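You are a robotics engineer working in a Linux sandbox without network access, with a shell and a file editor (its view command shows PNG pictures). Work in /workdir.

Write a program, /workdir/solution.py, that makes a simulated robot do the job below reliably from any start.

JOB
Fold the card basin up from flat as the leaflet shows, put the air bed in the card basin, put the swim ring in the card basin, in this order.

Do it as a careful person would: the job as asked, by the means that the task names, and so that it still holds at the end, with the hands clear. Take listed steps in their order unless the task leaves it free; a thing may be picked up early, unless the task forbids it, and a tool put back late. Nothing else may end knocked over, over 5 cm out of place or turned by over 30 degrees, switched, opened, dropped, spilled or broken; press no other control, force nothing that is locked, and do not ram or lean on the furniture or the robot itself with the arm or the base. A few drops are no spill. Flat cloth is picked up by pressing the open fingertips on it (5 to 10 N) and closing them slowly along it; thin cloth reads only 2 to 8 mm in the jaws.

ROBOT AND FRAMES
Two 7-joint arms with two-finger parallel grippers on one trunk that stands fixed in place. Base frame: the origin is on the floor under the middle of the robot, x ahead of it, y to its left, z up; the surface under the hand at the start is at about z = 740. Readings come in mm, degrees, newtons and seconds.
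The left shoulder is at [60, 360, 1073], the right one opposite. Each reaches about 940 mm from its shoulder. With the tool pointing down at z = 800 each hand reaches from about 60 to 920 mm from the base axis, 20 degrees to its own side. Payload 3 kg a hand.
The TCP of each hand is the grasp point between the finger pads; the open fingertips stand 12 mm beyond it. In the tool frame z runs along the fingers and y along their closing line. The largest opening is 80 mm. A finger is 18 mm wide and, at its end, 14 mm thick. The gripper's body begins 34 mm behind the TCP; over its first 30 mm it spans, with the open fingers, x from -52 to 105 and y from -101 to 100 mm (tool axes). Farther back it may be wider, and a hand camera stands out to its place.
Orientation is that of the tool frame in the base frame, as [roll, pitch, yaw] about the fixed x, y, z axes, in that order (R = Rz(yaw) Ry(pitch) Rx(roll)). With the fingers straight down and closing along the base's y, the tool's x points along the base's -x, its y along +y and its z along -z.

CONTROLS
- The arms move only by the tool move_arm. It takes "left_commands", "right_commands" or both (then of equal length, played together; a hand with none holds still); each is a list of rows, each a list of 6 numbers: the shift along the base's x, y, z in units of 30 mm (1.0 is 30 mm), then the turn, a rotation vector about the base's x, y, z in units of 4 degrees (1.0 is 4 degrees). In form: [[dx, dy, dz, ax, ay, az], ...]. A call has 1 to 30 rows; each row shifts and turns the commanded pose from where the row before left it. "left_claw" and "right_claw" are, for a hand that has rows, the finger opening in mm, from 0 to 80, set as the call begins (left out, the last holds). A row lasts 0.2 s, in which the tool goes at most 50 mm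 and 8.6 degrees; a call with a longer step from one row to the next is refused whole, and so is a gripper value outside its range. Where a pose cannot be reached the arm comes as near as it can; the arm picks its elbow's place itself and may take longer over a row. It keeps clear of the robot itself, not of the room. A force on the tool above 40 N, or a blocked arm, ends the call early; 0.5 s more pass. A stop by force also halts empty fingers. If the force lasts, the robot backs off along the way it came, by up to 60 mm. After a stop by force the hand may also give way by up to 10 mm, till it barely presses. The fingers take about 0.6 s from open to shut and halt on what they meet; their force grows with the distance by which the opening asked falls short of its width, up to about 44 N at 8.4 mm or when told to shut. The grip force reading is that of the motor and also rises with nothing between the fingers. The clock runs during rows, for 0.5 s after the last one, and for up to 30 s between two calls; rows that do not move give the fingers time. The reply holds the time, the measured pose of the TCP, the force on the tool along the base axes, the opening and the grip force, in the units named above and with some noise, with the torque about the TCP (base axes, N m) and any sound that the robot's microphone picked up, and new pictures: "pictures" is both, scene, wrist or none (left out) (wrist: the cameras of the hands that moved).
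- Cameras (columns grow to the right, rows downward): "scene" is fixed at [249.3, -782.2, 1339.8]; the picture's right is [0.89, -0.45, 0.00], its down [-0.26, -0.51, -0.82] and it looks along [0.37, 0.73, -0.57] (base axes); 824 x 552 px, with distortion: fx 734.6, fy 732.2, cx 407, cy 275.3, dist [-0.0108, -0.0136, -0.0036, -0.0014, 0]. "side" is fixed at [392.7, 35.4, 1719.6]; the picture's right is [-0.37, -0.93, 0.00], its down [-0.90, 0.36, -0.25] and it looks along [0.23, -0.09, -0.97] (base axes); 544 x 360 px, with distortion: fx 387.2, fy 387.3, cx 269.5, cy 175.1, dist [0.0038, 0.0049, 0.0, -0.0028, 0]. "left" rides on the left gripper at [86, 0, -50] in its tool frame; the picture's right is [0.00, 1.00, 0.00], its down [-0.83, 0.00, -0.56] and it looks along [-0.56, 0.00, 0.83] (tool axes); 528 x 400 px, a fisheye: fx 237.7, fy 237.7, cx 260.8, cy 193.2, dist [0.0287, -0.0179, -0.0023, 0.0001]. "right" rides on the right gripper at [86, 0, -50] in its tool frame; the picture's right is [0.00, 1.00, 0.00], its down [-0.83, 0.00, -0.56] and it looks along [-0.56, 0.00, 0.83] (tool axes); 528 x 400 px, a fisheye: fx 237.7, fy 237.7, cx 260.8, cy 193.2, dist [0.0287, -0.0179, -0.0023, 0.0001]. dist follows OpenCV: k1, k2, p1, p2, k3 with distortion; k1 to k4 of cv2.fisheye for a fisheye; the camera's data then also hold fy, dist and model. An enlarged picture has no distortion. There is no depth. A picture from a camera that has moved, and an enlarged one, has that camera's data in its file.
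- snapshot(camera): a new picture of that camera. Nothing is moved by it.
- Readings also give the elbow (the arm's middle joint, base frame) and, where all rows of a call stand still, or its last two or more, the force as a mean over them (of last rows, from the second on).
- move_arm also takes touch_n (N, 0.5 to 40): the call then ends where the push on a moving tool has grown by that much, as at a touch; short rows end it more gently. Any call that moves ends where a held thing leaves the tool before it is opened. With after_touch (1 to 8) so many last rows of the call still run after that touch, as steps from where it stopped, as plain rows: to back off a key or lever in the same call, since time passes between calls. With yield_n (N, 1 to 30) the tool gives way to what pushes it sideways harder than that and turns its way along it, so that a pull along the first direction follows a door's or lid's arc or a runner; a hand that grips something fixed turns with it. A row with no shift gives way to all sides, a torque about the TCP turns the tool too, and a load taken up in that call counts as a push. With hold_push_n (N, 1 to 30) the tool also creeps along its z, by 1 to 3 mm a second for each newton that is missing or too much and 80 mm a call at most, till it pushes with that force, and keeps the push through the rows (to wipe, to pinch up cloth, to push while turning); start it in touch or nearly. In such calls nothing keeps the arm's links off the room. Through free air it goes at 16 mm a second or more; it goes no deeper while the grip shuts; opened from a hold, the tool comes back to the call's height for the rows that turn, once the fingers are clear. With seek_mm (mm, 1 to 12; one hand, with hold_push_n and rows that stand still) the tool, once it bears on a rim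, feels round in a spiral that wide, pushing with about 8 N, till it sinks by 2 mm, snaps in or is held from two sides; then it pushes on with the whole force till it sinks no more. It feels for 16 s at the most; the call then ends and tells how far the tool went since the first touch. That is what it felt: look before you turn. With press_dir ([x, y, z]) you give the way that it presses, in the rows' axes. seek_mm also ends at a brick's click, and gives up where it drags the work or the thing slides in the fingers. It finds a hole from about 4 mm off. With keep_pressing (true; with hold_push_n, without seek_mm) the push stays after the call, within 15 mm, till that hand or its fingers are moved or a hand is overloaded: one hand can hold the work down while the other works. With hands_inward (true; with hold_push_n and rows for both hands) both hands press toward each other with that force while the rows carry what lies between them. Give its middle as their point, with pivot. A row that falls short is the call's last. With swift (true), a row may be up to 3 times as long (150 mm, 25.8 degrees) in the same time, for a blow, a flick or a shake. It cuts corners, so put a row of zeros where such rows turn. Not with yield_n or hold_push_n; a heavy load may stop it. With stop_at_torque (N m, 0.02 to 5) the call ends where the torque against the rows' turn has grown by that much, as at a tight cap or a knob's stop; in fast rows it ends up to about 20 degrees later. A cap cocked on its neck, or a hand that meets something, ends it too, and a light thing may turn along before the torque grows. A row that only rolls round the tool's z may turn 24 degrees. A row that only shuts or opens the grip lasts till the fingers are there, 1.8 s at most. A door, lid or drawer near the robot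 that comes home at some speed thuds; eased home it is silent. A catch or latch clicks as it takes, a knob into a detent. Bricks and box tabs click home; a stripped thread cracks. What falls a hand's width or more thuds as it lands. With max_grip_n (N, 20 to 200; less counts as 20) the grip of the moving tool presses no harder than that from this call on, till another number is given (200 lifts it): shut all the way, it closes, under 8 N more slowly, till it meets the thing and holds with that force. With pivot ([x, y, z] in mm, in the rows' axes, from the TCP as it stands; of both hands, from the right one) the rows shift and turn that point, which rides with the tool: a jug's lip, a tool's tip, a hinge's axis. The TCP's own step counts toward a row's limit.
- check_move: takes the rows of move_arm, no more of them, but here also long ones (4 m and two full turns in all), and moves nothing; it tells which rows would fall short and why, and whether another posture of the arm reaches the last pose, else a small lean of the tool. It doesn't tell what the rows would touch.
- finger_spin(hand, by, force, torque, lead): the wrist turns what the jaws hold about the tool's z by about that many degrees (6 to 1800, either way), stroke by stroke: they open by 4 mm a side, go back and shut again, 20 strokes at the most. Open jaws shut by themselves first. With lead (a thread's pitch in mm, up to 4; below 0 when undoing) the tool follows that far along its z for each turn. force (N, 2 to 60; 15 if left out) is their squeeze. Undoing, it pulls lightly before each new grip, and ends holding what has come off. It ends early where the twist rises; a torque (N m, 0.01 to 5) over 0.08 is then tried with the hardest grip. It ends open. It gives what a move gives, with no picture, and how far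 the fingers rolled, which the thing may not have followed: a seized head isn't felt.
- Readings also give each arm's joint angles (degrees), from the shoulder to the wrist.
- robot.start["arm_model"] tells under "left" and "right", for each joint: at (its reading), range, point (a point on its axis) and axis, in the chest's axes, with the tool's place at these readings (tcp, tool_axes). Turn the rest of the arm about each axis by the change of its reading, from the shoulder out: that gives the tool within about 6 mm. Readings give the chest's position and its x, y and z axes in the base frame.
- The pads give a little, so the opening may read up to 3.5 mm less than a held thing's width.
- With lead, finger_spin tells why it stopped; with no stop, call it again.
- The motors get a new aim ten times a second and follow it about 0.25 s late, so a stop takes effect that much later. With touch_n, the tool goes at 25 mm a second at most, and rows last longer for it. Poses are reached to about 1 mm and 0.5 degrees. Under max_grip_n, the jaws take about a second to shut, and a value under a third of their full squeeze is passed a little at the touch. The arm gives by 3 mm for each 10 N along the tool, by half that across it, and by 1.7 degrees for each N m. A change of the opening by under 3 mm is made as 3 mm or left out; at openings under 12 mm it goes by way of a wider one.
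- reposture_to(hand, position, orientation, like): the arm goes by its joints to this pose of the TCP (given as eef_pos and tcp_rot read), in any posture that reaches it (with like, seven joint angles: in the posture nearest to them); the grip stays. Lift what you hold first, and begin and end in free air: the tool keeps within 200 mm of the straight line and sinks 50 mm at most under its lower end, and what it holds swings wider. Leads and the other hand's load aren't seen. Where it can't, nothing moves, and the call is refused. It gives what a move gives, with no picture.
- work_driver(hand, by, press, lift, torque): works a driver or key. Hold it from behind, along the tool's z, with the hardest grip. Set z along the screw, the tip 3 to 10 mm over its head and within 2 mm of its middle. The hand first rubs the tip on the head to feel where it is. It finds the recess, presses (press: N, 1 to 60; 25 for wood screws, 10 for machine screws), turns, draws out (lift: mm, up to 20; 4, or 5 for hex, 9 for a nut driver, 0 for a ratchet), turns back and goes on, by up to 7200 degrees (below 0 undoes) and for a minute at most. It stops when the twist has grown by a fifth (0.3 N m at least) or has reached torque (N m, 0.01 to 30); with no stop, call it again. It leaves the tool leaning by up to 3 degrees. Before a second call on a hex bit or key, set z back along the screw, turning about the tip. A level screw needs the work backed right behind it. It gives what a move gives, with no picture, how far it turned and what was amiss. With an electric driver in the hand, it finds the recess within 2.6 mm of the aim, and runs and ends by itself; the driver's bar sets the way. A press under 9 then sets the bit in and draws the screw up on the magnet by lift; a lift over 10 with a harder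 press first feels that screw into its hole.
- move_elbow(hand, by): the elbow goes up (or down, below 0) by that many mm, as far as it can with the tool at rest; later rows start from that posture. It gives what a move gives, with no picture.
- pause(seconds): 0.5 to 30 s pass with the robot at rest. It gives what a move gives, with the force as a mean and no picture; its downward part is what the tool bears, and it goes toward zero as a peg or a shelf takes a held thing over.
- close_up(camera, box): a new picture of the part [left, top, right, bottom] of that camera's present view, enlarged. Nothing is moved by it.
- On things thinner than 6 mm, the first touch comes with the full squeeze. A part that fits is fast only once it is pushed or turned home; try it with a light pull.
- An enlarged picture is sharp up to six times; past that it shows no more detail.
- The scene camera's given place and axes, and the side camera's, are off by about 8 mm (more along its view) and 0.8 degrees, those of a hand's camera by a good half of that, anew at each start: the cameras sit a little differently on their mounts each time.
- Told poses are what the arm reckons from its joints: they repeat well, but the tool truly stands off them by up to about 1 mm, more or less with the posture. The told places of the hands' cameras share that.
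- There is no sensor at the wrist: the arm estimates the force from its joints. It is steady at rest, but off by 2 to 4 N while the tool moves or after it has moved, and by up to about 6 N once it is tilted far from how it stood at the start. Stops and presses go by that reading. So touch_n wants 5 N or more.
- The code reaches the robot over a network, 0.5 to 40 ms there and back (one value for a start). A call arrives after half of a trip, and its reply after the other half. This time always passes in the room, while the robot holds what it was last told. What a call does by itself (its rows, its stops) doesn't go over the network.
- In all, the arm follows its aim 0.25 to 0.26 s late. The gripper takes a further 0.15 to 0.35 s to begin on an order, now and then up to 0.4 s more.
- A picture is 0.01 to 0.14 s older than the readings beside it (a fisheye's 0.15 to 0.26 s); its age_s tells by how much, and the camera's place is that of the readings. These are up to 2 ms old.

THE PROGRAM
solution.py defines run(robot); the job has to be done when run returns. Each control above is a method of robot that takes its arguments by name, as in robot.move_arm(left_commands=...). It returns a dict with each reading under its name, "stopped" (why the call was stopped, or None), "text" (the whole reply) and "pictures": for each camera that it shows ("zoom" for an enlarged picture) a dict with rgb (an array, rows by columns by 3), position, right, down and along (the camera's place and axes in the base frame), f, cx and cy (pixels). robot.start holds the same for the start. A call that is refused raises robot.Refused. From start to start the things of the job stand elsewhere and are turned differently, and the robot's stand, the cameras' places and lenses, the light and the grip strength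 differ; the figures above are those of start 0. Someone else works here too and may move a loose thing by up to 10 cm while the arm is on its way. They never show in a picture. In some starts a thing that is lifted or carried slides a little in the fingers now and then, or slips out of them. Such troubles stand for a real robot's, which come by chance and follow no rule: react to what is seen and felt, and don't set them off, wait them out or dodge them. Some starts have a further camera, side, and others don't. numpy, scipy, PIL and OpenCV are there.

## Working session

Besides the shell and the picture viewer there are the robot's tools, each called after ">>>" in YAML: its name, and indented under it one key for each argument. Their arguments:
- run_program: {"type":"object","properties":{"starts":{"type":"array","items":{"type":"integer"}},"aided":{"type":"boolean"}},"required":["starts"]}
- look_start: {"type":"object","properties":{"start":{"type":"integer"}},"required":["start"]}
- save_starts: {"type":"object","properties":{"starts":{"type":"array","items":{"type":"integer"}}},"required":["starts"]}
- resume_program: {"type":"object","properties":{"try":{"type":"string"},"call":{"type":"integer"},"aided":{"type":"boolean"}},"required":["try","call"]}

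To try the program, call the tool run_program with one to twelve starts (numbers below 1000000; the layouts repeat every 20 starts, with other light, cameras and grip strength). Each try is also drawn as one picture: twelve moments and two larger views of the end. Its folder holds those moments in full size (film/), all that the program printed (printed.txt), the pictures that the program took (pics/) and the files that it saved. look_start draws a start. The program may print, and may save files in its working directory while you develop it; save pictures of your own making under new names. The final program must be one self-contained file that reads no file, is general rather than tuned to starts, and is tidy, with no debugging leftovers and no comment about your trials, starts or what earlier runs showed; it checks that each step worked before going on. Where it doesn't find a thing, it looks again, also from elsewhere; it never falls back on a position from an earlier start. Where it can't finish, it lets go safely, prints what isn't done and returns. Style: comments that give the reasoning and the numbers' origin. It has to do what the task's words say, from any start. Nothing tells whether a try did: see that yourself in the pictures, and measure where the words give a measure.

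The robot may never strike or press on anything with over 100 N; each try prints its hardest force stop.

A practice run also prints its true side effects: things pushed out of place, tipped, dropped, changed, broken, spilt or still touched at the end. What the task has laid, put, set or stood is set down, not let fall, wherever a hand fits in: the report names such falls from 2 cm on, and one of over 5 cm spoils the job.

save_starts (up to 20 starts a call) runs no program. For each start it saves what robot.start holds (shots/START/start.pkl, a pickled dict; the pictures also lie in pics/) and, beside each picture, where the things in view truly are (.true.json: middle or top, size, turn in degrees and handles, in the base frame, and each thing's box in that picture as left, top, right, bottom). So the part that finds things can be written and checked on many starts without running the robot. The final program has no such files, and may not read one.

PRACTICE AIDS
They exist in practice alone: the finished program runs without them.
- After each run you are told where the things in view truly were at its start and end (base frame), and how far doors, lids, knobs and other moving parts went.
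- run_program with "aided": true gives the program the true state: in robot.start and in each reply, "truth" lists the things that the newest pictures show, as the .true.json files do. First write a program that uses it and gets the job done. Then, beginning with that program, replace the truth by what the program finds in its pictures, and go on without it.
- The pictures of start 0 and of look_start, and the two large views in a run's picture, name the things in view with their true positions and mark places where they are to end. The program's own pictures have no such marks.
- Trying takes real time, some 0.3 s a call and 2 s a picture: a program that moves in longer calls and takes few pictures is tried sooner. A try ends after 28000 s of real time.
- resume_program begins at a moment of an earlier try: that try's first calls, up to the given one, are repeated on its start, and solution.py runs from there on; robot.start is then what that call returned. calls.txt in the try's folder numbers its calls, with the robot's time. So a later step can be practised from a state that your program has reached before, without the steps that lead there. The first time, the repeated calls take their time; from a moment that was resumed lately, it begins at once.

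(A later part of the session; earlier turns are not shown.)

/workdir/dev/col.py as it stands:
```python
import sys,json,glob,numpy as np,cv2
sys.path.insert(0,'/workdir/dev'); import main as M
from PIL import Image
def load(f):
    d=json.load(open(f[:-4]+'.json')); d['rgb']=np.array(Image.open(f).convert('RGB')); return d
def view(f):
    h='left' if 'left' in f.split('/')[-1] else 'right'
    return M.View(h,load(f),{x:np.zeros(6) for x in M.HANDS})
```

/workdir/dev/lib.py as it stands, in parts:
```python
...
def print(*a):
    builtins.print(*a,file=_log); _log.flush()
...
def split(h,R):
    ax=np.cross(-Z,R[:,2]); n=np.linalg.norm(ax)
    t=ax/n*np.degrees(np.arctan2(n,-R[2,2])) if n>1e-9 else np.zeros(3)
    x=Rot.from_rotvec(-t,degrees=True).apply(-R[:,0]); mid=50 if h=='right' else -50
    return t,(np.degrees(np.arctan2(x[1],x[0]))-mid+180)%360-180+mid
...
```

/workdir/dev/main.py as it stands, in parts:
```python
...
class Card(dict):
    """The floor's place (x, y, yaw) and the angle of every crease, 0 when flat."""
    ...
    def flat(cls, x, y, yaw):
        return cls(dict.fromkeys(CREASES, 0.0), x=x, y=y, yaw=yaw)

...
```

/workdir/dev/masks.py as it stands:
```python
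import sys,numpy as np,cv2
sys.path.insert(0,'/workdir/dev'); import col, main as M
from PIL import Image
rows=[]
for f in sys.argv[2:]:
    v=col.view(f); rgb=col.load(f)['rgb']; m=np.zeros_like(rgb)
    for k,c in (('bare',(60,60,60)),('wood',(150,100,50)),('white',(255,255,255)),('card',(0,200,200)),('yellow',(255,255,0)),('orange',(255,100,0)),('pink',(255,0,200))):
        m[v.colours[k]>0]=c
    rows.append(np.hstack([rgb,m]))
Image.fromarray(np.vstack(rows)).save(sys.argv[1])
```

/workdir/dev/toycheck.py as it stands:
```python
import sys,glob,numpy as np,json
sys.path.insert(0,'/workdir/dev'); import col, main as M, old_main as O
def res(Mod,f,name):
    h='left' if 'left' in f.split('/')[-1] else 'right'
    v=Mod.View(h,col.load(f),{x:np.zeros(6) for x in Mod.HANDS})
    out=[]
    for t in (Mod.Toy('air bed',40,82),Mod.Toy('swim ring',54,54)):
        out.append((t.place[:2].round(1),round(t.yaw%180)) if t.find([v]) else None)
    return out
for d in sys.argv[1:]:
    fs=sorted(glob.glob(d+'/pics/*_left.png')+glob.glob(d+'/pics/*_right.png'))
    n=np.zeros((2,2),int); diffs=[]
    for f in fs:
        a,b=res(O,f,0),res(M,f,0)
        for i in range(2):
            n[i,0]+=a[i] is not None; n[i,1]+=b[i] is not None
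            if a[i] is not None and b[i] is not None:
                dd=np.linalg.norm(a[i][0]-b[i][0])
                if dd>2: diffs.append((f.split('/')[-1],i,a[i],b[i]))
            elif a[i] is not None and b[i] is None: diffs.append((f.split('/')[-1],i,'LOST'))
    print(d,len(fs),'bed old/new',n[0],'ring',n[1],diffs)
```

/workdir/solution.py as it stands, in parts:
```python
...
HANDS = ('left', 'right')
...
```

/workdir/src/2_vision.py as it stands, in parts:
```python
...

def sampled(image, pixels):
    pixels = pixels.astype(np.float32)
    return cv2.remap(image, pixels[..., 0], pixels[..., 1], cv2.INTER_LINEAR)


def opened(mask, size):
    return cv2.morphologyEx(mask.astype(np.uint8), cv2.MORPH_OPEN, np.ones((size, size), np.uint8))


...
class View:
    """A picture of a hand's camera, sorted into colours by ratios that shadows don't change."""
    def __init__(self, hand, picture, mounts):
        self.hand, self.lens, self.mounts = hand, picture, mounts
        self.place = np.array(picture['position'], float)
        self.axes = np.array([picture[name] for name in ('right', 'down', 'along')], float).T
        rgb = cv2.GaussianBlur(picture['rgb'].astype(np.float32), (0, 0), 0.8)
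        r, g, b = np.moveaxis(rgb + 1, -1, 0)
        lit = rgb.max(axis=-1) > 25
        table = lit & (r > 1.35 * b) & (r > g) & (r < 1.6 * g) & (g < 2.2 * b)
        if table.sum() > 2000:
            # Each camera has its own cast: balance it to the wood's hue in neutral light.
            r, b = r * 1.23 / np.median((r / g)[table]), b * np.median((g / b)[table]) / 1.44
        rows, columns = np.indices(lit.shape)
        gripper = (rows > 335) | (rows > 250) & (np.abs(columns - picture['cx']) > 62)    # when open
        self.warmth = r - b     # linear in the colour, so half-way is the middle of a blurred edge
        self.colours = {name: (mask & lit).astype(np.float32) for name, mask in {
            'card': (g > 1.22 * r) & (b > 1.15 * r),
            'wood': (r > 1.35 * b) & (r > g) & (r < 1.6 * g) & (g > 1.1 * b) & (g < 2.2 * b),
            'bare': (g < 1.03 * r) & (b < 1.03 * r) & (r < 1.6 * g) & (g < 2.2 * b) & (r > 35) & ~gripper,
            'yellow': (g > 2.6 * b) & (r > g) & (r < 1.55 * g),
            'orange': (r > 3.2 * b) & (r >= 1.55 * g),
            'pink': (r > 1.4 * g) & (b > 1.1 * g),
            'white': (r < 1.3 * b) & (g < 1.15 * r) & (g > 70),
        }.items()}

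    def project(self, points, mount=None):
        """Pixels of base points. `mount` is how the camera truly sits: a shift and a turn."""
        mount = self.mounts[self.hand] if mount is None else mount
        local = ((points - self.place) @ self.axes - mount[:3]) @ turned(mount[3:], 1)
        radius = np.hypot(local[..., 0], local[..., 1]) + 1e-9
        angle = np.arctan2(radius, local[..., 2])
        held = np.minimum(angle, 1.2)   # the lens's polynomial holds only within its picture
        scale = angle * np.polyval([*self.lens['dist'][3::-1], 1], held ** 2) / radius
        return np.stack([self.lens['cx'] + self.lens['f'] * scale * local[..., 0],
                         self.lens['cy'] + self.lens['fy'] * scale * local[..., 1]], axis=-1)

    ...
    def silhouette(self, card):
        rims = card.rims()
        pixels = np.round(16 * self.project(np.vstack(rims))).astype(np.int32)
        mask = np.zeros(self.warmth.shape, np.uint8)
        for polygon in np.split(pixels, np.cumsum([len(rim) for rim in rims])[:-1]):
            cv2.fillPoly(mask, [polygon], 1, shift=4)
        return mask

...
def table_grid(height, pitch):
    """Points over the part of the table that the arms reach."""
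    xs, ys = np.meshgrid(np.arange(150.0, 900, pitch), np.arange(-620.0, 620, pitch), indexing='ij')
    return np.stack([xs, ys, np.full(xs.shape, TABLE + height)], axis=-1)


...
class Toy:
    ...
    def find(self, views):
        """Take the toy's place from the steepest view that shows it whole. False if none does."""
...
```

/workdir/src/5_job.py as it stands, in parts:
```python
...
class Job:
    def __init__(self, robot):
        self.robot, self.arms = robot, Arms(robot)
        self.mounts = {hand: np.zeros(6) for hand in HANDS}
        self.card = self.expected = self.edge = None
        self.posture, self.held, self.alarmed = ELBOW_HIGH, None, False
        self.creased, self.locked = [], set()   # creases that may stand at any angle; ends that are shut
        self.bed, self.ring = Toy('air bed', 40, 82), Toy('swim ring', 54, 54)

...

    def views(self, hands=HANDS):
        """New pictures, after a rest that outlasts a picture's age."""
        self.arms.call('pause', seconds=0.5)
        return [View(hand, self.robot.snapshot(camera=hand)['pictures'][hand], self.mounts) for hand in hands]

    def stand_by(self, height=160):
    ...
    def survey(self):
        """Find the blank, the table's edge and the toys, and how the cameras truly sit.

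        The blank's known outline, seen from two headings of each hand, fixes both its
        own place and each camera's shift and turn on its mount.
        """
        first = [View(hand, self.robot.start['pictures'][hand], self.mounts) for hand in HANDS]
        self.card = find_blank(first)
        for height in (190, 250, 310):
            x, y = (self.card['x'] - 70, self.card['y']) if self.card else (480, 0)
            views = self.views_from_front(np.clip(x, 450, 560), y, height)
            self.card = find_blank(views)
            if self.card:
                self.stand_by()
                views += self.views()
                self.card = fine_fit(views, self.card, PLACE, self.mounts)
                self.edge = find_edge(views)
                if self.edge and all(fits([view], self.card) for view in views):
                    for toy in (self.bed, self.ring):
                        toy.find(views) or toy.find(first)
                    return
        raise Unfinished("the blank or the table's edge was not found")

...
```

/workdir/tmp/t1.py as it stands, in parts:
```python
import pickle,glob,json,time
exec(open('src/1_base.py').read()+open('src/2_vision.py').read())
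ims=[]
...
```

View /tmp/m.png

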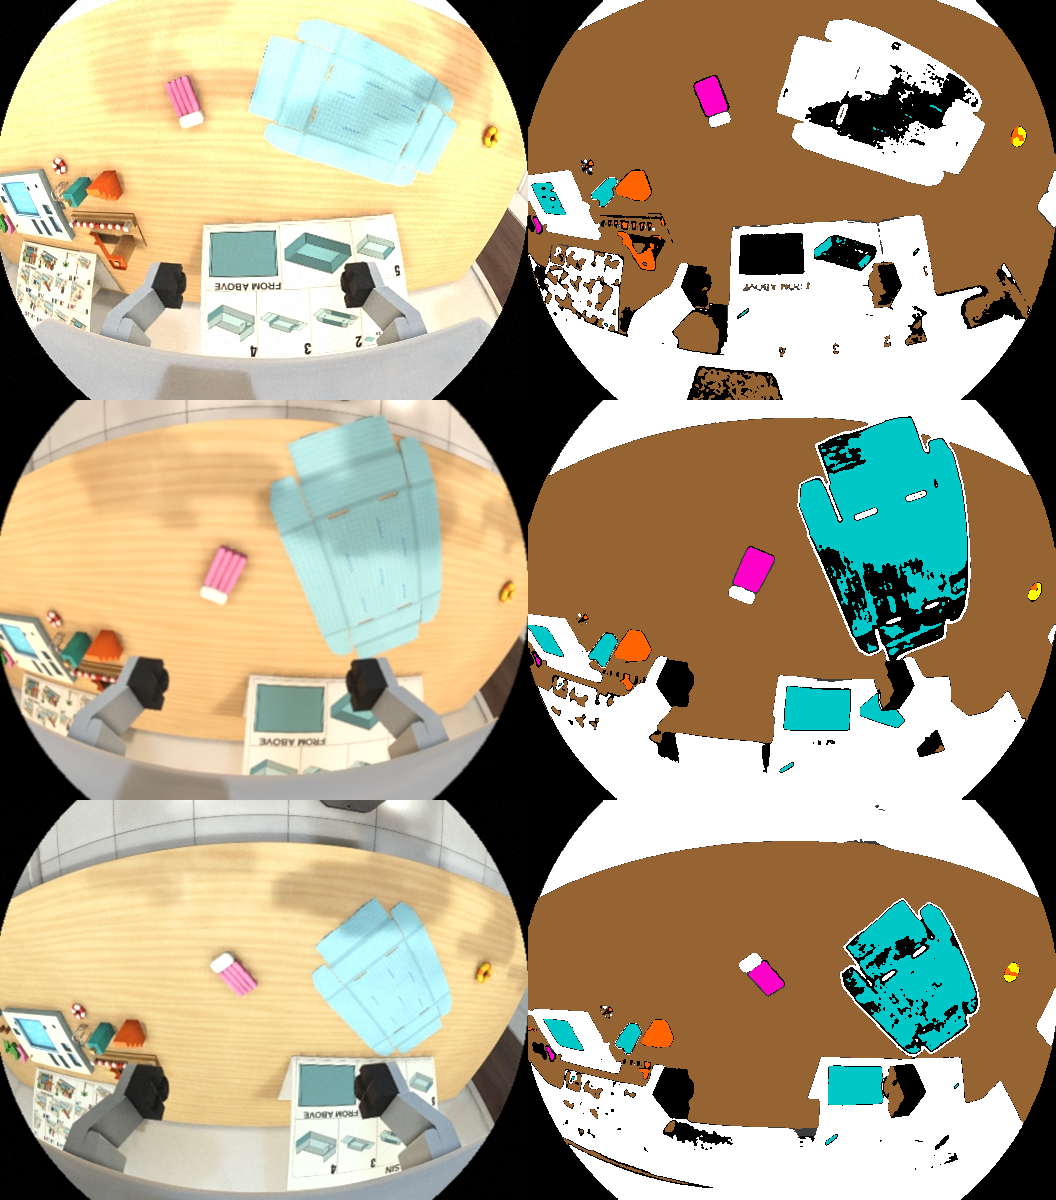

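```bash
cd /workdir && cat > dev/expo.py <<'E'
import sys,glob,numpy as np,json,cv2,os
sys.path.insert(0,'/workdir/dev'); import col, main as M
for d in sys.argv[1:]:
  for h in M.HANDS:
    out=[]
    for f in sorted(glob.glob(f'{d}/pics/*_{h}.png')):
        v=col.view(f); rgb=cv2.GaussianBlur(col.load(f)['rgb'].astype(np.float32),(0,0),0.8)+1
        w=np.median(rgb[v.colours['wood']>0],axis=0); cm=cv2.erode(v.colours['card'],np.ones((5,5)))>0
        c=np.median(rgb[cm],axis=0) if cm.sum()>100 else np.full(3,np.nan)
        m=rgb[rgb.max(-1)>25].mean(0)
        out.append([w[0]/w[1],w[1]/w[2],w[1],c[1]/c[0],c[2]/c[0],c[1],m[1],cm.mean()])
    out=np.array(out); print(d,h,'start',out[0].round(2).tolist())
    print('   min',np.nanmin(out[1:],0).round(2).tolist(),'\n   max',np.nanmax(out[1:],0).round(2).tolist())
E
python3 dev/expo.py runs/087_start203 runs/087_start217 runs/086_start43 runs/086_start59
```

```text
runs/087_start203 left start [1.2, 1.38, 165.5, 1.35, 1.41, 193.08, 154.41, 0.08]
   min [1.17, 1.35, 96.65, 1.3, 1.35, 97.8, 125.27, 0.03] 
   max [1.24, 1.43, 190.45, 1.48, 1.59, 224.73, 166.26, 0.71]
runs/087_start203 right start [1.19, 1.36, 192.28, 1.39, 1.43, 181.57, 180.13, 0.09]
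   min [1.19, 1.33, 164.54, 1.34, 1.36, 116.33, 132.62, 0.03] 
   max [1.21, 1.39, 199.47, 1.48, 1.55, 205.53, 176.67, 0.24]
runs/087_start217 left start [1.32, 1.54, 160.83, 1.25, 1.2, 167.86, 147.96, 0.1]
   min [1.25, 1.38, 97.59, 1.23, 1.15, 73.9, 121.35, 0.01] 
   max [1.34, 1.56, 171.82, 1.35, 1.35, 181.38, 152.53, 0.69]
runs/087_start217 right start [1.26, 1.5, 172.28, 1.33, 1.32, 192.52, 168.47, 0.12]
   min [1.25, 1.48, 138.41, 1.33, 1.23, 84.23, 123.36, 0.03] 
   max [1.27, 1.52, 180.36, 1.52, 1.55, 182.54, 160.47, 0.27]
runs/086_start43 left start [1.21, 1.31, 173.09, 1.42, 1.61, 186.17, 166.24, 0.13]
   min [1.21, 1.28, 106.28, 1.4, 1.54, 74.1, 111.64, 0.03] 
   max [1.23, 1.35, 184.09, 1.54, 1.79, 204.86, 163.32, 0.75]
runs/086_start43 right start [1.14, 1.24, 137.98, 1.55, 1.83, 161.67, 136.57, 0.1]
   min [1.11, 1.24, 124.25, 1.54, 1.76, 66.97, 100.4, 0.02] 
   max [1.14, 1.26, 150.21, 1.72, 2.11, 157.8, 134.01, 0.25]
runs/086_start59 left start [1.23, 1.4, 155.11, 1.39, 1.46, 152.75, 147.23, 0.11]
   min [1.14, 1.29, 136.28, 1.38, 1.4, 76.95, 119.55, 0.01] 
   max [1.24, 1.42, 170.01, 1.49, 1.64, 171.88, 157.07, 0.76]
runs/086_start59 right start [1.18, 1.4, 170.22, 1.45, 1.53, 167.2, 160.26, 0.11]
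   min [1.17, 1.39, 154.54, 1.42, 1.48, 87.48, 127.86, 0.04] 
   max [1.2, 1.41, 178.43, 1.66, 1.84, 193.58, 155.74, 0.29]
```

```bash
cd /workdir && cat > dev/colset.py <<'E'
# gathers labelled pixel samples from the saved start pictures
import sys,glob,numpy as np,json,cv2,pickle
sys.path.insert(0,'/workdir/dev'); import col, main as M
out=[]
for d in sorted(glob.glob('shots/*'),key=lambda s:int(s.split('/')[-1])):
    for h in M.HANDS:
        f=f'{d}/pics/000_{h}.png'; v=col.view(f)
        T=json.load(open(f[:-4]+'.true.json'))['things']
        c=[t for t in T if t['name']=='card basin' and 'centre' in t]
        if not c: continue
        c=c[0]; card=M.Card.flat(c['centre'][0],c['centre'][1],c['yaw']+90)
        sil=v.silhouette(card); rows,cols=np.indices(sil.shape)
        free=(rows<245)&(np.hypot(cols-261,rows-193)<250)
        core=(cv2.erode(sil,np.ones((15,15),np.uint8))>0)&free
        away=cv2.dilate(sil,np.ones((19,19),np.uint8))==0
        P=np.array([[410,-480,740],[410,480,740],[560,480,740],[560,-480,740]],float)
        rim=np.vstack([np.linspace(a,b,30) for a,b in zip(P,np.roll(P,-1,0))])
        wood=np.zeros_like(sil); cv2.fillPoly(wood,[v.project(rim).round().astype(np.int32)],1)
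        wood=(wood>0)&away&free
        for t in T:
            if t['name'] in('air bed','swim ring') and 'box' in t:
                a,b,cc,dd=t['box']; wood[max(b-8,0):dd+8,max(a-8,0):cc+8]=False
        grip=(rows>372)&(np.abs(cols-261)<120)
        out.append((f,core,wood,grip))
pickle.dump(out,open('/tmp/colset.pkl','wb')); print(len(out))
E
python3 dev/colset.py && cat > /tmp/plot.py <<'E'
import sys,pickle,numpy as np,cv2
sys.path.insert(0,'/workdir/dev'); import col, main as M
from PIL import Image
S=pickle.load(open('/tmp/colset.pkl','rb'))
img=np.full((500,1500,3),255,np.uint8); rng=np.random.default_rng(0)
for f,core,wood,grip in S:
    rgb=cv2.GaussianBlur(col.load(f)['rgb'].astype(np.float32),(0,0),0.8)+1
    w=rgb[wood&(rgb[...,0]<250)]
    kr,kb=1.23/np.median(w[:,0]/w[:,1]),np.median(w[:,1]/w[:,2])/1.44
    for m,c in((core,(0,160,200)),(wood,(180,110,30)),(grip,(90,90,90))):
        s=rgb[m]
        if len(s)<100: continue
        s=s[rng.integers(len(s),size=40)]*[kr,1,kb]
        for k,val in enumerate((s[:,1]/s[:,0],s[:,2]/s[:,0],s[:,2]/s[:,1])):
            x=(k*500+s[:,1]*1.9).astype(int); y=np.clip((499-(val-0.4)*380).astype(int),0,499); img[y,x]=c
for k in range(3):
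    for val in (0.6,0.8,1.0,1.1,1.2,1.3,1.4):
        y=int(499-(val-0.4)*380); img[y,k*500:k*500+495:4]=(255,0,0); cv2.putText(img,str(val),(k*500+2,y-2),0,0.4,(0,0,0))
    for g in (100,150,200,250): cv2.putText(img,str(g),(int(k*500+g*1.9)-10,495),0,0.4,(0,0,0))
    cv2.putText(img,['g/r','b/r','b/g'][k],(k*500+60,20),0,0.6,(0,0,0))
Image.fromarray(img).save('/tmp/p.png')
E
python3 /tmp/plot.py
```

```text
200
```

View /tmp/p.png

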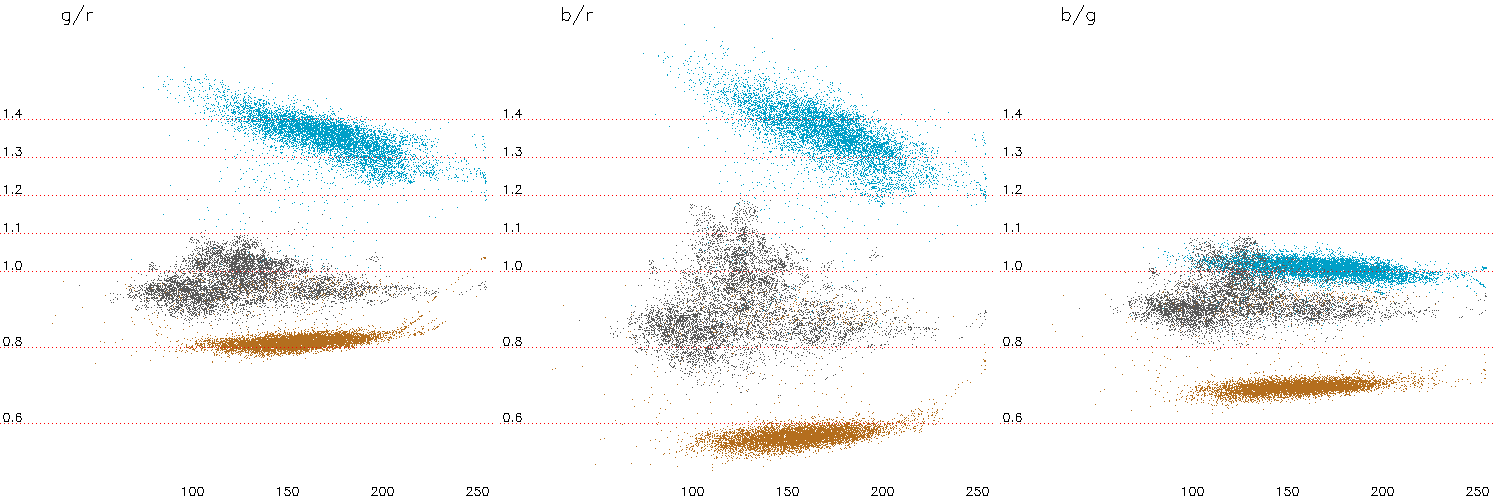

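```bash
cd /workdir && python3 - <<'E'
p='src/2_vision.py'; s=open(p).read()
a=s.index("        rgb = cv2.GaussianBlur(picture['rgb']"); b=s.index("            'wood': (r > 1.35")
s=s[:a]+'''        rgb = cv2.GaussianBlur(picture['rgb'].astype(np.float32), (0, 0), 0.8) + 1
        rows, columns = np.indices(rgb.shape[:2])
        gripper = (rows > 335) | (rows > 250) & (np.abs(columns - picture['cx']) > 62)    # when open
        r, g, b = np.moveaxis(rgb * self.balance(rgb * ~gripper[..., None]), -1, 0)
        self.warmth = r - b     # linear in the colour, so half-way is the middle of a blurred edge
        # In a bright picture the wood's red is clipped, and the card's tint fades to a fixed margin.
        r = np.where((rgb[..., 0] > CLIPPED) & (g > 1.15 * b), np.maximum(r, WOOD_HUE[0] * g), r)
        lit = rgb.max(axis=-1) > 25
        self.colours = {name: (mask & lit).astype(np.float32) for name, mask in {
            'card': (g > np.minimum(1.22 * r, r + 27)) & (b > np.minimum(1.15 * r, r + 18)),
'''+s[b:]
s=s.replace('''    def project(self, points, mount=None):''','''    def balance(self, rgb):
        """The gains that undo the camera's cast, by the warm pixels where the table is sure to be."""
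        grid = table_grid(0, 10)
        samples = sampled(rgb, self.project(grid))[grid[..., 0] > 400]
        r, g, b = samples.T
        wood = samples[(35 < r) & (r < CLIPPED) & (r > 1.2 * b) & (r > g) & (r < 1.6 * g) & (g < 2.2 * b)]
        if len(wood) < 50:
            return np.ones(3, np.float32)
        return np.float32(WOOD_HUE) / np.median(wood / wood[:, 1:2], axis=0)

    def project(self, points, mount=None):''',1)
s=s.replace('''def sampled(image, pixels):''','''WOOD_HUE = (1.23, 1.0, 0.695)   # the table's red, green and blue in neutral light, measured in pictures
CLIPPED = 250                   # above this a channel no longer tells how bright a thing is


def sampled(image, pixels):''',1)
open(p,'w').write(s)
E
./mk && cat > dev/coleval.py <<'E'
import sys,pickle,numpy as np,cv2,json,time
sys.path.insert(0,'/workdir/dev'); import col, main as M, old_main as O
S=pickle.load(open('/tmp/colset.pkl','rb'))
for Mod in (O,M):
    R=[]; miss=[]; t0=time.time()
    for f,core,wood,grip in S:
        h='left' if 'left' in f.split('/')[-1] else 'right'
        v=Mod.View(h,col.load(f),{x:np.zeros(6) for x in Mod.HANDS}); C=v.colours
        R.append((f[6:].replace('/pics/000_',' ')[:-4],C['card'][core].mean() if core.sum()>300 else 1,C['wood'][wood].mean(),C['bare'][wood].mean(),1-C['card'][grip].mean(),1-C['wood'][grip].mean()))
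        for t in json.load(open(f[:-4]+'.true.json'))['things']:
            if t['name'] in('air bed','swim ring') and 'centre' in t and 'box' in t:
                toy=Mod.Toy(t['name'],*((40,82) if t['name']=='air bed' else (54,54)))
                c=np.array(t['centre']); sl=np.linalg.norm(v.place[:2]-c[:2])/(v.place[2]-740); bx=t['box']
                if sl<1.3 and bx[0]>3 and bx[2]<524 and bx[1]>3 and bx[3]<250:
                    if not toy.find([v]) or np.linalg.norm(toy.place[:2]-c[:2])>16: miss.append((R[-1][0],t['name'],round(sl,1)))
    print(Mod.__name__,round(time.time()-t0),'s; toys missed',miss)
    for k,name in enumerate(('card','wood','bare','grip not card','grip not wood'),1):
        print('  ',name,[(r[0],round(float(r[k]),2)) for r in sorted(R,key=lambda r:r[k])[:6]])
E
python3 dev/coleval.py;  python3 dev/masks.py /tmp/m.png shots/1055/pics/000_right.png shots/1062/pics/000_right.png shots/1013/pics/000_right.png
```

```text
old_main 11 s; toys missed [('10 right', 'air bed', np.float64(0.5)), ('1016 left', 'air bed', np.float64(1.3)), ('1038 left', 'air bed', np.float64(1.2))]
   card [('1013 right', 0.0), ('1055 right', 0.0), ('1062 right', 0.75), ('1040 right', 0.78), ('1068 left', 0.96), ('1042 right', 0.96)]
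   wood [('1014 right', 0.72), ('1014 left', 0.74), ('1048 right', 0.75), ('1054 right', 0.75), ('1068 right', 0.76), ('1064 right', 0.76)]
   bare [('1012 right', 0.98), ('1053 right', 0.99), ('1064 left', 0.99), ('2 right', 0.99), ('1020 right', 1.0), ('1034 right', 1.0)]
   grip not card [('1012 right', 0.98), ('1001 left', 1.0), ('1076 left', 1.0), ('2 right', 1.0), ('1069 left', 1.0), ('1075 right', 1.0)]
   grip not wood [('1013 right', 0.0), ('1055 right', 0.78), ('1030 right', 0.85), ('1007 left', 0.87), ('1009 right', 0.89), ('1078 left', 0.9)]
main 11 s; toys missed []
   card [('1027 left', 0.97), ('1042 right', 0.98), ('1007 right', 0.98), ('10 left', 0.98), ('1074 left', 0.98), ('10 right', 0.98)]
   wood [('1014 right', 0.72), ('1014 left', 0.74), ('1048 right', 0.75), ('1054 right', 0.76), ('1068 right', 0.76), ('1054 left', 0.76)]
   bare [('1012 right', 0.98), ('1053 right', 0.99), ('1054 left', 0.99), ('2 right', 0.99), ('1064 left', 0.99), ('1020 right', 1.0)]
   grip not card [('1012 right', 0.98), ('1076 left', 1.0), ('1001 left', 1.0), ('2 right', 1.0), ('1069 left', 1.0), ('1075 right', 1.0)]
   grip not wood [('1030 right', 0.87), ('1007 left', 0.88), ('1009 right', 0.89), ('1078 left', 0.91), ('1071 right', 0.91), ('1038 right', 0.93)]
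```

View /tmp/m.png

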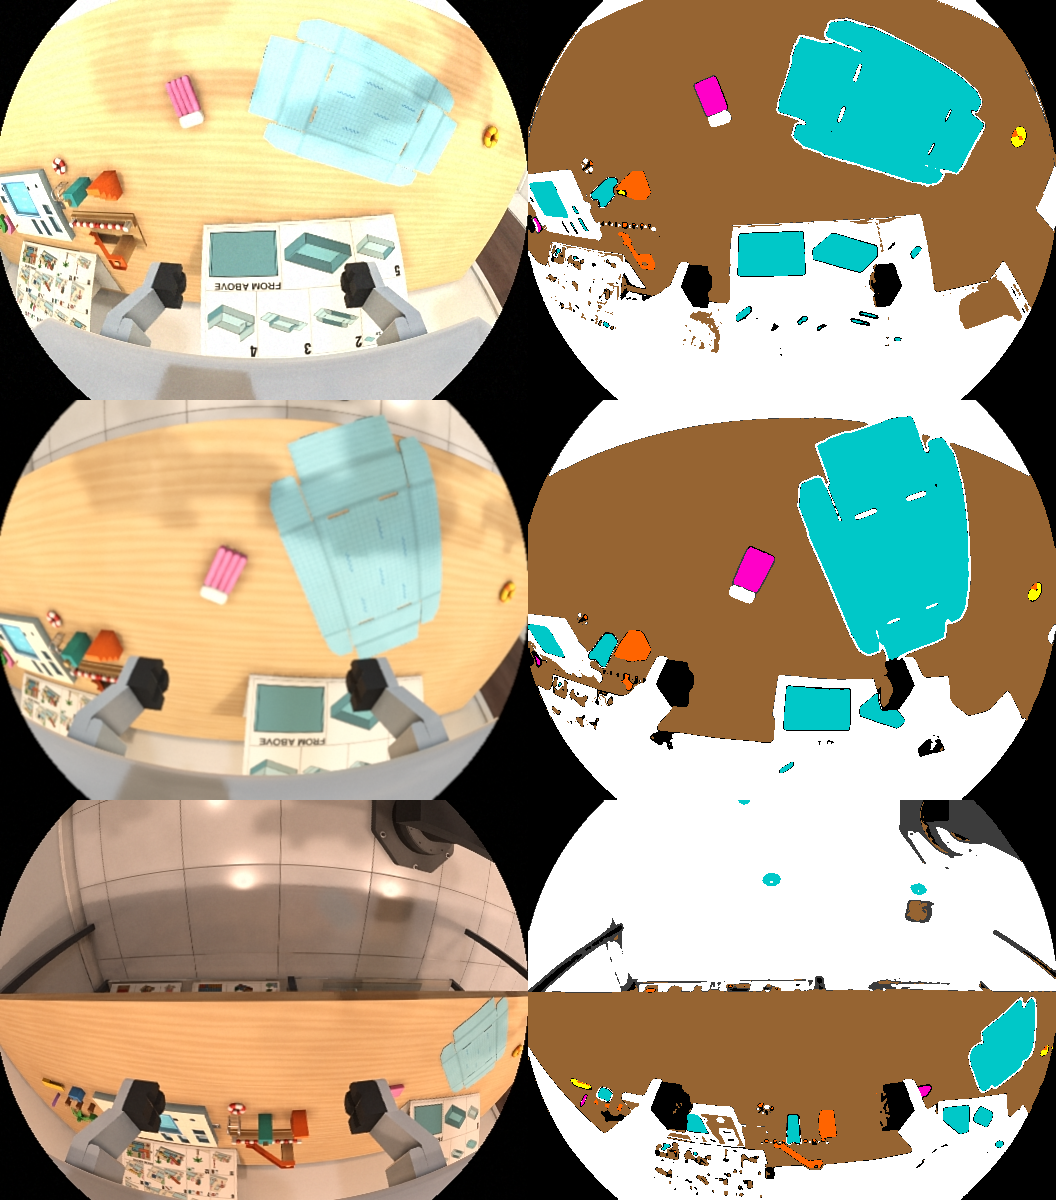

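```bash
cd /workdir && python3 - <<'E'
p='src/2_vision.py'; s=open(p).read()
s=s.replace('''        r, g, b = np.moveaxis(rgb * self.balance(rgb * ~gripper[..., None]), -1, 0)
''','''        clipped = rgb > CLIPPED
        r, g, b = np.moveaxis(np.maximum(rgb * self.balance(rgb * ~gripper[..., None]), rgb * clipped), -1, 0)
''',1)
s=s.replace("np.where((rgb[..., 0] > CLIPPED) & (g","np.where(clipped[..., 0] & (g",1)
open(p,'w').write(s)
E
./mk && python3 dev/coleval.py | tail -6; sed -n 1,70p src/2_vision.py
cat > dev/maskdiff.py <<'E'
import sys,glob,numpy as np,cv2
sys.path.insert(0,'/workdir/dev'); import col, main as M, old_main as O
for d in sys.argv[1:]:
    R=[]
    for f in sorted(glob.glob(d+'/pics/*_left.png')+glob.glob(d+'/pics/*_right.png')):
        h='left' if 'left' in f.split('/')[-1] else 'right'
        a,b=(Mod.View(h,col.load(f),{x:np.zeros(6) for x in Mod.HANDS}) for Mod in (O,M))
        R.append((f.split('/')[-1][:5],*[int(M.opened(a.colours[k]!=b.colours[k],3).sum()) for k in ('card','wood','bare')]))
    print(d,[max(R,key=lambda r:r[k])[0]+' %d'%max(r[k] for r in R) for k in (1,2,3)])
E
python3 dev/maskdiff.py runs/087_start* runs/086_start* runs/079_start*; python3 dev/toycheck.py runs/087_start* runs/086_start*
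```

```text
main 12 s; toys missed []
   card [('1027 left', 0.97), ('1042 right', 0.98), ('1007 right', 0.98), ('10 left', 0.98), ('1074 left', 0.98), ('10 right', 0.98)]
   wood [('1014 right', 0.72), ('1014 left', 0.74), ('1048 right', 0.75), ('1054 right', 0.76), ('1068 right', 0.76), ('1054 left', 0.76)]
   bare [('1012 right', 0.98), ('1053 right', 0.99), ('1054 left', 0.99), ('2 right', 0.99), ('1064 left', 0.99), ('1020 right', 1.0)]
   grip not card [('1012 right', 0.98), ('1076 left', 1.0), ('1001 left', 1.0), ('2 right', 1.0), ('1069 left', 1.0), ('1075 right', 1.0)]
   grip not wood [('1030 right', 0.87), ('1007 left', 0.88), ('1009 right', 0.89), ('1078 left', 0.91), ('1071 right', 0.91), ('1013 right', 0.92)]
# ---------------------------------------------------------------- seeing

WOOD_HUE = (1.23, 1.0, 0.695)   # the table's red, green and blue in neutral light, measured in pictures
CLIPPED = 250                   # above this a channel no longer tells how bright a thing is


def sampled(image, pixels):
    pixels = pixels.astype(np.float32)
    return cv2.remap(image, pixels[..., 0], pixels[..., 1], cv2.INTER_LINEAR)


def opened(mask, size):
    return cv2.morphologyEx(mask.astype(np.uint8), cv2.MORPH_OPEN, np.ones((size, size), np.uint8))


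def closed(mask, size):
    return cv2.morphologyEx(mask.astype(np.uint8), cv2.MORPH_CLOSE, np.ones((size, size), np.uint8))


def blobs(mask):
    """The (row, column) indices of each connected part of a mask, the largest first."""
    count, labels = cv2.connectedComponents(mask.astype(np.uint8))
    sizes = np.bincount(labels.ravel(), minlength=count)[1:]
    return [np.argwhere(labels == label + 1) for label in np.argsort(-sizes)[:6]]


class View:
    """A picture of a hand's camera, sorted into colours by ratios that shadows don't change."""

    def __init__(self, hand, picture, mounts):
        self.hand, self.lens, self.mounts = hand, picture, mounts
        self.place = np.array(picture['position'], float)
        self.axes = np.array([picture[name] for name in ('right', 'down', 'along')], float).T
        rgb = cv2.GaussianBlur(picture['rgb'].astype(np.float32), (0, 0), 0.8) + 1
        rows, columns = np.indices(rgb.shape[:2])
        gripper = (rows > 335) | (rows > 250) & (np.abs(columns - picture['cx']) > 62)    # when open
        clipped = rgb > CLIPPED
        r, g, b = np.moveaxis(np.maximum(rgb * self.balance(rgb * ~gripper[..., None]), rgb * clipped), -1, 0)
        self.warmth = r - b     # linear in the colour, so half-way is the middle of a blurred edge
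        # In a bright picture the wood's red is clipped, and the card's tint fades to a fixed margin.
        r = np.where(clipped[..., 0] & (g > 1.15 * b), np.maximum(r, WOOD_HUE[0] * g), r)
        lit = rgb.max(axis=-1) > 25
        self.colours = {name: (mask & lit).astype(np.float32) for name, mask in {
            'card': (g > np.minimum(1.22 * r, r + 27)) & (b > np.minimum(1.15 * r, r + 18)),
            'wood': (r > 1.35 * b) & (r > g) & (r < 1.6 * g) & (g > 1.1 * b) & (g < 2.2 * b),
            'bare': (g < 1.03 * r) & (b < 1.03 * r) & (r < 1.6 * g) & (g < 2.2 * b) & (r > 35) & ~gripper,
            'yellow': (g > 2.6 * b) & (r > g) & (r < 1.55 * g),
            'orange': (r > 3.2 * b) & (r >= 1.55 * g),
            'pink': (r > 1.4 * g) & (b > 1.1 * g),
            'white': (r < 1.3 * b) & (g < 1.15 * r) & (g > 70),
        }.items()}

    def balance(self, rgb):
        """The gains that undo the camera's cast, by the warm pixels where the table is sure to be."""
        grid = table_grid(0, 10)
        samples = sampled(rgb, self.project(grid))[grid[..., 0] > 400]
        r, g, b = samples.T
        wood = samples[(35 < r) & (r < CLIPPED) & (r > 1.2 * b) & (r > g) & (r < 1.6 * g) & (g < 2.2 * b)]
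        if len(wood) < 50:
            return np.ones(3, np.float32)
        return np.float32(WOOD_HUE) / np.median(wood / wood[:, 1:2], axis=0)

    def project(self, points, mount=None):
        """Pixels of base points. `mount` is how the camera truly sits: a shift and a turn."""
        mount = self.mounts[self.hand] if mount is None else mount
        local = ((points - self.place) @ self.axes - mount[:3]) @ turned(mount[3:], 1)
        radius = np.hypot(local[..., 0], local[..., 1]) + 1e-9
        angle = np.arctan2(radius, local[..., 2])
        held = np.minimum(angle, 1.2)   # the lens's polynomial holds only within its picture
        scale = angle * np.polyval([*self.lens['dist'][3::-1], 1], held ** 2) / radius
runs/087_start203 ['069_l 164', '063_l 1282', '292_r 155']
runs/087_start217 ['119_l 103626', '380_l 3904', '259_l 283']
runs/086_start43 ['076_l 209', '208_r 156', '349_l 217']
runs/086_start45 ['156_l 509', '387_l 2198', '271_l 604']
runs/086_start54 ['124_l 24', '207_l 95', '363_r 251']
runs/086_start57 ['105_l 220', '307_r 168', '336_r 46']
runs/086_start59 ['085_l 318', '325_l 321', '325_l 98']
runs/086_start60 ['436_r 47', '265_r 707', '265_r 98']
runs/079_start20 ['115_l 9', '422_l 492', '330_r 146']
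runs/079_start36 ['403_r 144', '313_r 3273', '313_r 948']
runs/079_start37 ['000_l 0', '387_r 875', '349_l 227']
runs/079_start38 ['145_l 1075', '238_l 6878', '145_l 3040']
runs/079_start39 ['000_l 0', '412_r 294', '412_r 50']
runs/079_start41 ['450_l 66', '378_l 78', '062_l 24']
runs/087_start203 68 bed old/new [ 1 16] ring [15 15] []
runs/087_start217 74 bed old/new [31 32] ring [24 24] [('173_left.png', 1, (array([568.1, 341.7]), 18), (array([568., 344.]), 0))]
runs/086_start43 67 bed old/new [14 14] ring [10 10] []
runs/086_start45 77 bed old/new [21 21] ring [10 10] []
runs/086_start54 75 bed old/new [11 11] ring [14 14] [('004_right.png', 0, (array([ 605., -419.]), 90), (array([ 602.9, -418.8]), 84))]
runs/086_start57 71 bed old/new [31 31] ring [24 24] []
runs/086_start59 62 bed old/new [27 27] ring [21 21] [('370_left.png', 0, (array([470., -33.]), 0), (array([469.9, -29.8]), 2))]
runs/086_start60 71 bed old/new [11 11] ring [13 13] []
```

```bash
cd /workdir && cat > dev/masks2.py <<'E'
import sys,numpy as np,cv2
sys.path.insert(0,'/workdir/dev'); import col, main as M, old_main as O
from PIL import Image
rows=[]
for f in sys.argv[2:]:
    h='left' if 'left' in f.split('/')[-1] else 'right'
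    rgb=col.load(f)['rgb']; ms=[rgb]
    for Mod in (O,M):
        v=Mod.View(h,col.load(f),{x:np.zeros(6) for x in Mod.HANDS}); m=np.zeros_like(rgb)
        for k,c in (('bare',(60,60,60)),('wood',(150,100,50)),('white',(255,255,255)),('card',(0,200,200)),('yellow',(255,255,0)),('orange',(255,100,0)),('pink',(255,0,200))):
            m[v.colours[k]>0]=c
        ms.append(m)
    rows.append(np.hstack(ms))
im=np.vstack(rows); Image.fromarray(cv2.resize(im,None,fx=.75,fy=.75,interpolation=cv2.INTER_AREA)).save(sys.argv[1])
E
python3 dev/masks2.py /tmp/m.png runs/087_start217/pics/119_left.png runs/079_start38/pics/238_left.png runs/079_start38/pics/145_left.png; cat runs/087_start217/printed.txt
```

```text
draw the blank to the table's edge: the card is not where it was seen
Done: the basin is folded, with the air bed and the swim ring in it.
```

View /tmp/m.png

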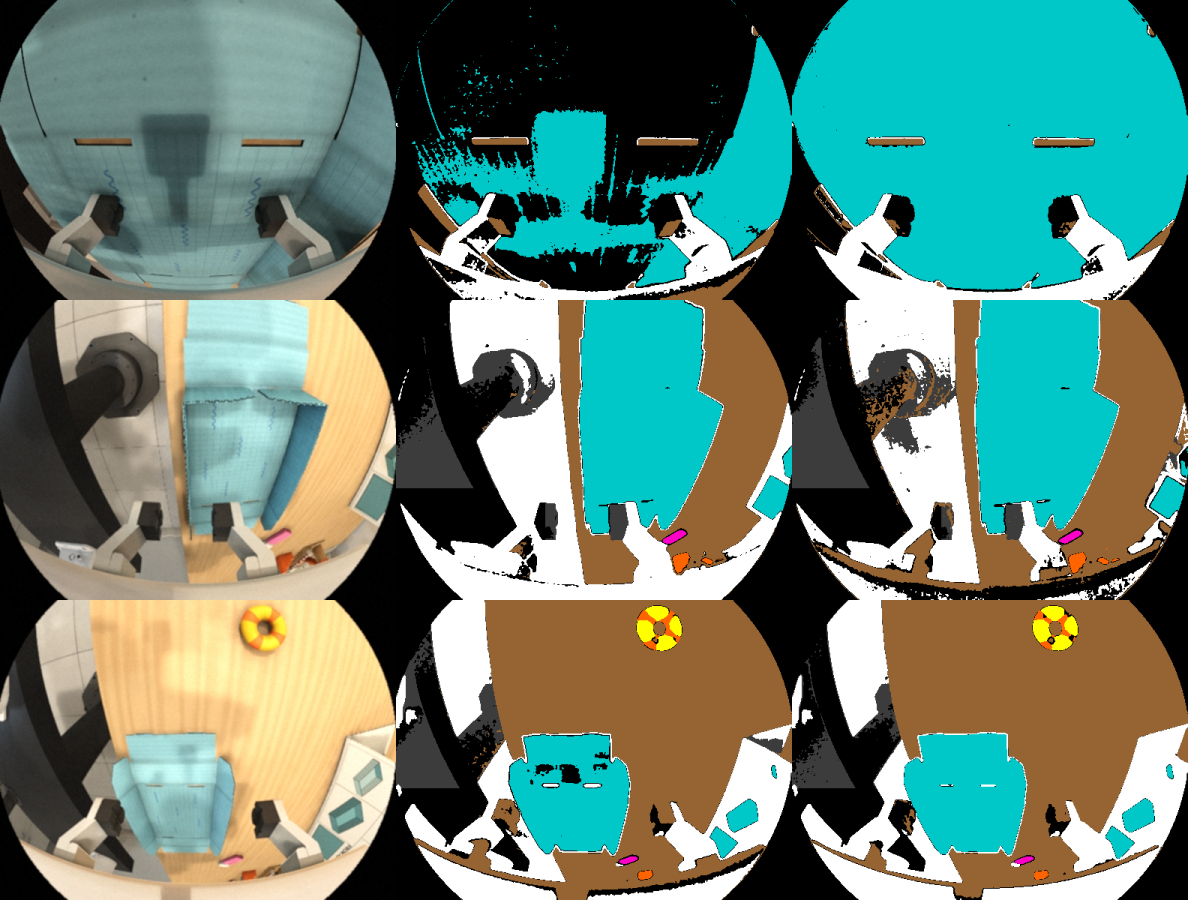

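```bash
cd /workdir && cat > dev/gainspread.py <<'E'
import sys,glob,numpy as np,cv2
sys.path.insert(0,'/workdir/dev'); import col, main as M
def est(v,rgb,mode):
    grid=M.table_grid(0,10); px=v.project(grid)
    sel=grid[...,0]>400
    if 'near' in mode: sel&=(np.linalg.norm(grid[...,:2]-v.place[:2],axis=-1)<350)&(grid[...,0]<700)
    s=M.sampled(rgb,px)[sel]; r,g,b=s.T
    w=s[(35<r)&(r<250)&(r>1.2*b)&(r>g)&(r<1.6*g)&(g<2.2*b)]
    if len(w)<50: return np.full(3,np.nan)
    if 'warm' in mode:
        q=w[:,0]/w[:,2]; w=w[q>0.9*np.percentile(q,80)]
    return np.float32(M.WOOD_HUE)/np.median(w/w[:,1:2],axis=0)
modes=['all','near','warm','near warm']; res={m:[] for m in modes}
for d in sys.argv[1:]:
  for h in M.HANDS:
    G={m:[] for m in modes}; fs=sorted(glob.glob(f'{d}/pics/*_{h}.png'))
    for f in fs:
        v=col.view(f); rgb=cv2.GaussianBlur(col.load(f)['rgb'].astype(np.float32),(0,0),0.8)+1
        rows,columns=np.indices(rgb.shape[:2]); gr=(rows>335)|(rows>250)&(np.abs(columns-261)>62)
        for m in modes: G[m].append(est(v,rgb*~gr[...,None],m))
    for m in modes:
        g=np.array(G[m]); e=np.abs(g/np.nanmedian(g,0)-1).max(1)
        res[m]+=[(x,f) for x,f in zip(e,fs)]
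for m in modes:
    e=np.array([x for x,_ in res[m]]); print(m,'nan',np.isnan(e).sum(),'of',len(e),np.nanpercentile(e,[50,90,99,100]).round(3),[(f[5:].replace('/pics',''),round(float(x),2)) for x,f in sorted([r for r in res[m] if r[0]==r[0]])[-4:]])
E
python3 dev/gainspread.py runs/087_start* runs/086_start* runs/079_start*
```

```text
all nan 14 of 966 [0.003 0.008 0.017 0.07 ] [('079_start38/037_left.png', 0.02), ('079_start38/157_right.png', 0.03), ('087_start203/048_left.png', 0.04), ('079_start38/238_left.png', 0.07)]
near nan 14 of 966 [0.003 0.011 0.019 0.047] [('087_start203/043_left.png', 0.03), ('087_start217/038_left.png', 0.03), ('087_start203/048_left.png', 0.04), ('079_start38/238_left.png', 0.05)]
warm nan 14 of 966 [0.003 0.008 0.015 0.042] [('087_start217/038_left.png', 0.02), ('087_start203/063_left.png', 0.02), ('087_start203/043_left.png', 0.03), ('087_start203/048_left.png', 0.04)]
near warm nan 14 of 966 [0.004 0.011 0.02  0.044] [('087_start203/043_left.png', 0.03), ('086_start60/049_left.png', 0.03), ('087_start217/038_left.png', 0.03), ('087_start203/048_left.png', 0.04)]
```

```bash
cd /workdir && python3 - <<'E'
p='src/2_vision.py'; s=open(p).read()
s=s.replace('''    def __init__(self, hand, picture, mounts):
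''','''    def __init__(self, hand, picture, mounts, gains):
''',1)
s=s.replace('''        clipped = rgb > CLIPPED
        r, g, b = np.moveaxis(np.maximum(rgb * self.balance(rgb * ~gripper[..., None]), rgb * clipped), -1, 0)
''','''        self.balance(rgb * ~gripper[..., None], gains)
        clipped = rgb > CLIPPED
        r, g, b = np.moveaxis(np.maximum(rgb * gains[hand], rgb * clipped), -1, 0)
''',1)
a=s.index("    def balance(self, rgb):"); b=s.index("    def project(self")
s=s[:a]+'''    def balance(self, rgb, gains):
        """If enough of the table shows, update the gains that undo this camera's cast."""
        grid = table_grid(0, 10)
        samples = sampled(rgb, self.project(grid))[grid[..., 0] > 400]     # beyond any floor in front
        r, g, b = samples.T
        warm = samples[(35 < r) & (r < CLIPPED) & (r > 1.2 * b) & (r > g) & (r < 1.6 * g) & (g < 2.2 * b)]
        if len(warm) >= 50:
            # Under a warm cast the leaflet passes that test too, but the wood is warmer still.
            warmth = warm[:, 0] / warm[:, 2]
            wood = warm[warmth > 0.9 * np.percentile(warmth, 80)]
            gains[self.hand] = np.float32(WOOD_HUE) / np.median(wood / wood[:, 1:2], axis=0)

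'''+s[b:]
open(p,'w').write(s)
p='src/5_job.py'; s=open(p).read()
s=s.replace('''        self.mounts = {hand: np.zeros(6) for hand in HANDS}
''','''        self.mounts = {hand: np.zeros(6) for hand in HANDS}
        self.gains = {hand: np.ones(3, np.float32) for hand in HANDS}
''',1)
s=s.replace('''        return [View(hand, self.robot.snapshot(camera=hand)['pictures'][hand], self.mounts) for hand in hands]
''','''        return [self.view(hand, self.robot.snapshot(camera=hand)) for hand in hands]
''',1)
s=s.replace('''    def views(self, hands=HANDS):''','''    def view(self, hand, reply):
        return View(hand, reply['pictures'][hand], self.mounts, self.gains)

    def views(self, hands=HANDS):''',1)
s=s.replace("first = [View(hand, self.robot.start['pictures'][hand], self.mounts) for hand in HANDS]","first = [self.view(hand, self.robot.start) for hand in HANDS]",1)
open(p,'w').write(s)
E
grep -n "View(" src/*.py dev/wrap.py
cat >> dev/col.py <<'E'
def mk(Mod,h,pic):
    import inspect
    a=[h,pic,{x:np.zeros(6) for x in Mod.HANDS}]
    if len(inspect.signature(Mod.View).parameters)>3: a.append({x:np.ones(3,np.float32) for x in Mod.HANDS})
    return Mod.View(*a)
def view(f):
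    return mk(M,'left' if 'left' in f.split('/')[-1] else 'right',load(f))
E
sed -i 's/Mod.View(h,col.load(f),{x:np.zeros(6) for x in Mod.HANDS})/col.mk(Mod,h,col.load(f))/' dev/coleval.py dev/maskdiff.py dev/masks2.py dev/toycheck.py
./mk final && python3 dev/coleval.py | tail -6; python3 dev/maskdiff.py runs/087_start* runs/079_start3*; awk 'length>120' solution.py | wc -l
```

```text
src/5_job.py:31:        return View(hand, reply['pictures'][hand], self.mounts, self.gains)
main 11 s; toys missed []
   card [('1027 left', 0.97), ('1042 right', 0.98), ('1007 right', 0.98), ('10 left', 0.98), ('1074 left', 0.98), ('10 right', 0.98)]
   wood [('1014 right', 0.72), ('1014 left', 0.74), ('1048 right', 0.75), ('1054 right', 0.76), ('1068 right', 0.76), ('1054 left', 0.76)]
   bare [('1012 right', 0.98), ('1054 left', 0.99), ('1053 right', 0.99), ('2 right', 0.99), ('1064 left', 0.99), ('1020 right', 1.0)]
   grip not card [('1012 right', 0.98), ('1076 left', 1.0), ('1001 left', 1.0), ('2 right', 1.0), ('1069 left', 1.0), ('1075 right', 1.0)]
   grip not wood [('1030 right', 0.87), ('1007 left', 0.88), ('1009 right', 0.89), ('1078 left', 0.91), ('1071 right', 0.93), ('1038 right', 0.93)]
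runs/087_start203 ['069_l 173', '063_l 2168', '063_l 110']
runs/087_start217 ['119_l 103626', '380_l 5721', '259_l 461']
runs/079_start36 ['197_r 461', '313_r 3497', '313_r 1592']
runs/079_start37 ['000_l 0', '387_r 1189', '349_l 314']
runs/079_start38 ['145_l 1090', '145_l 3286', '145_l 4418']
runs/079_start39 ['000_l 0', '412_r 346', '157_r 95']
0
```

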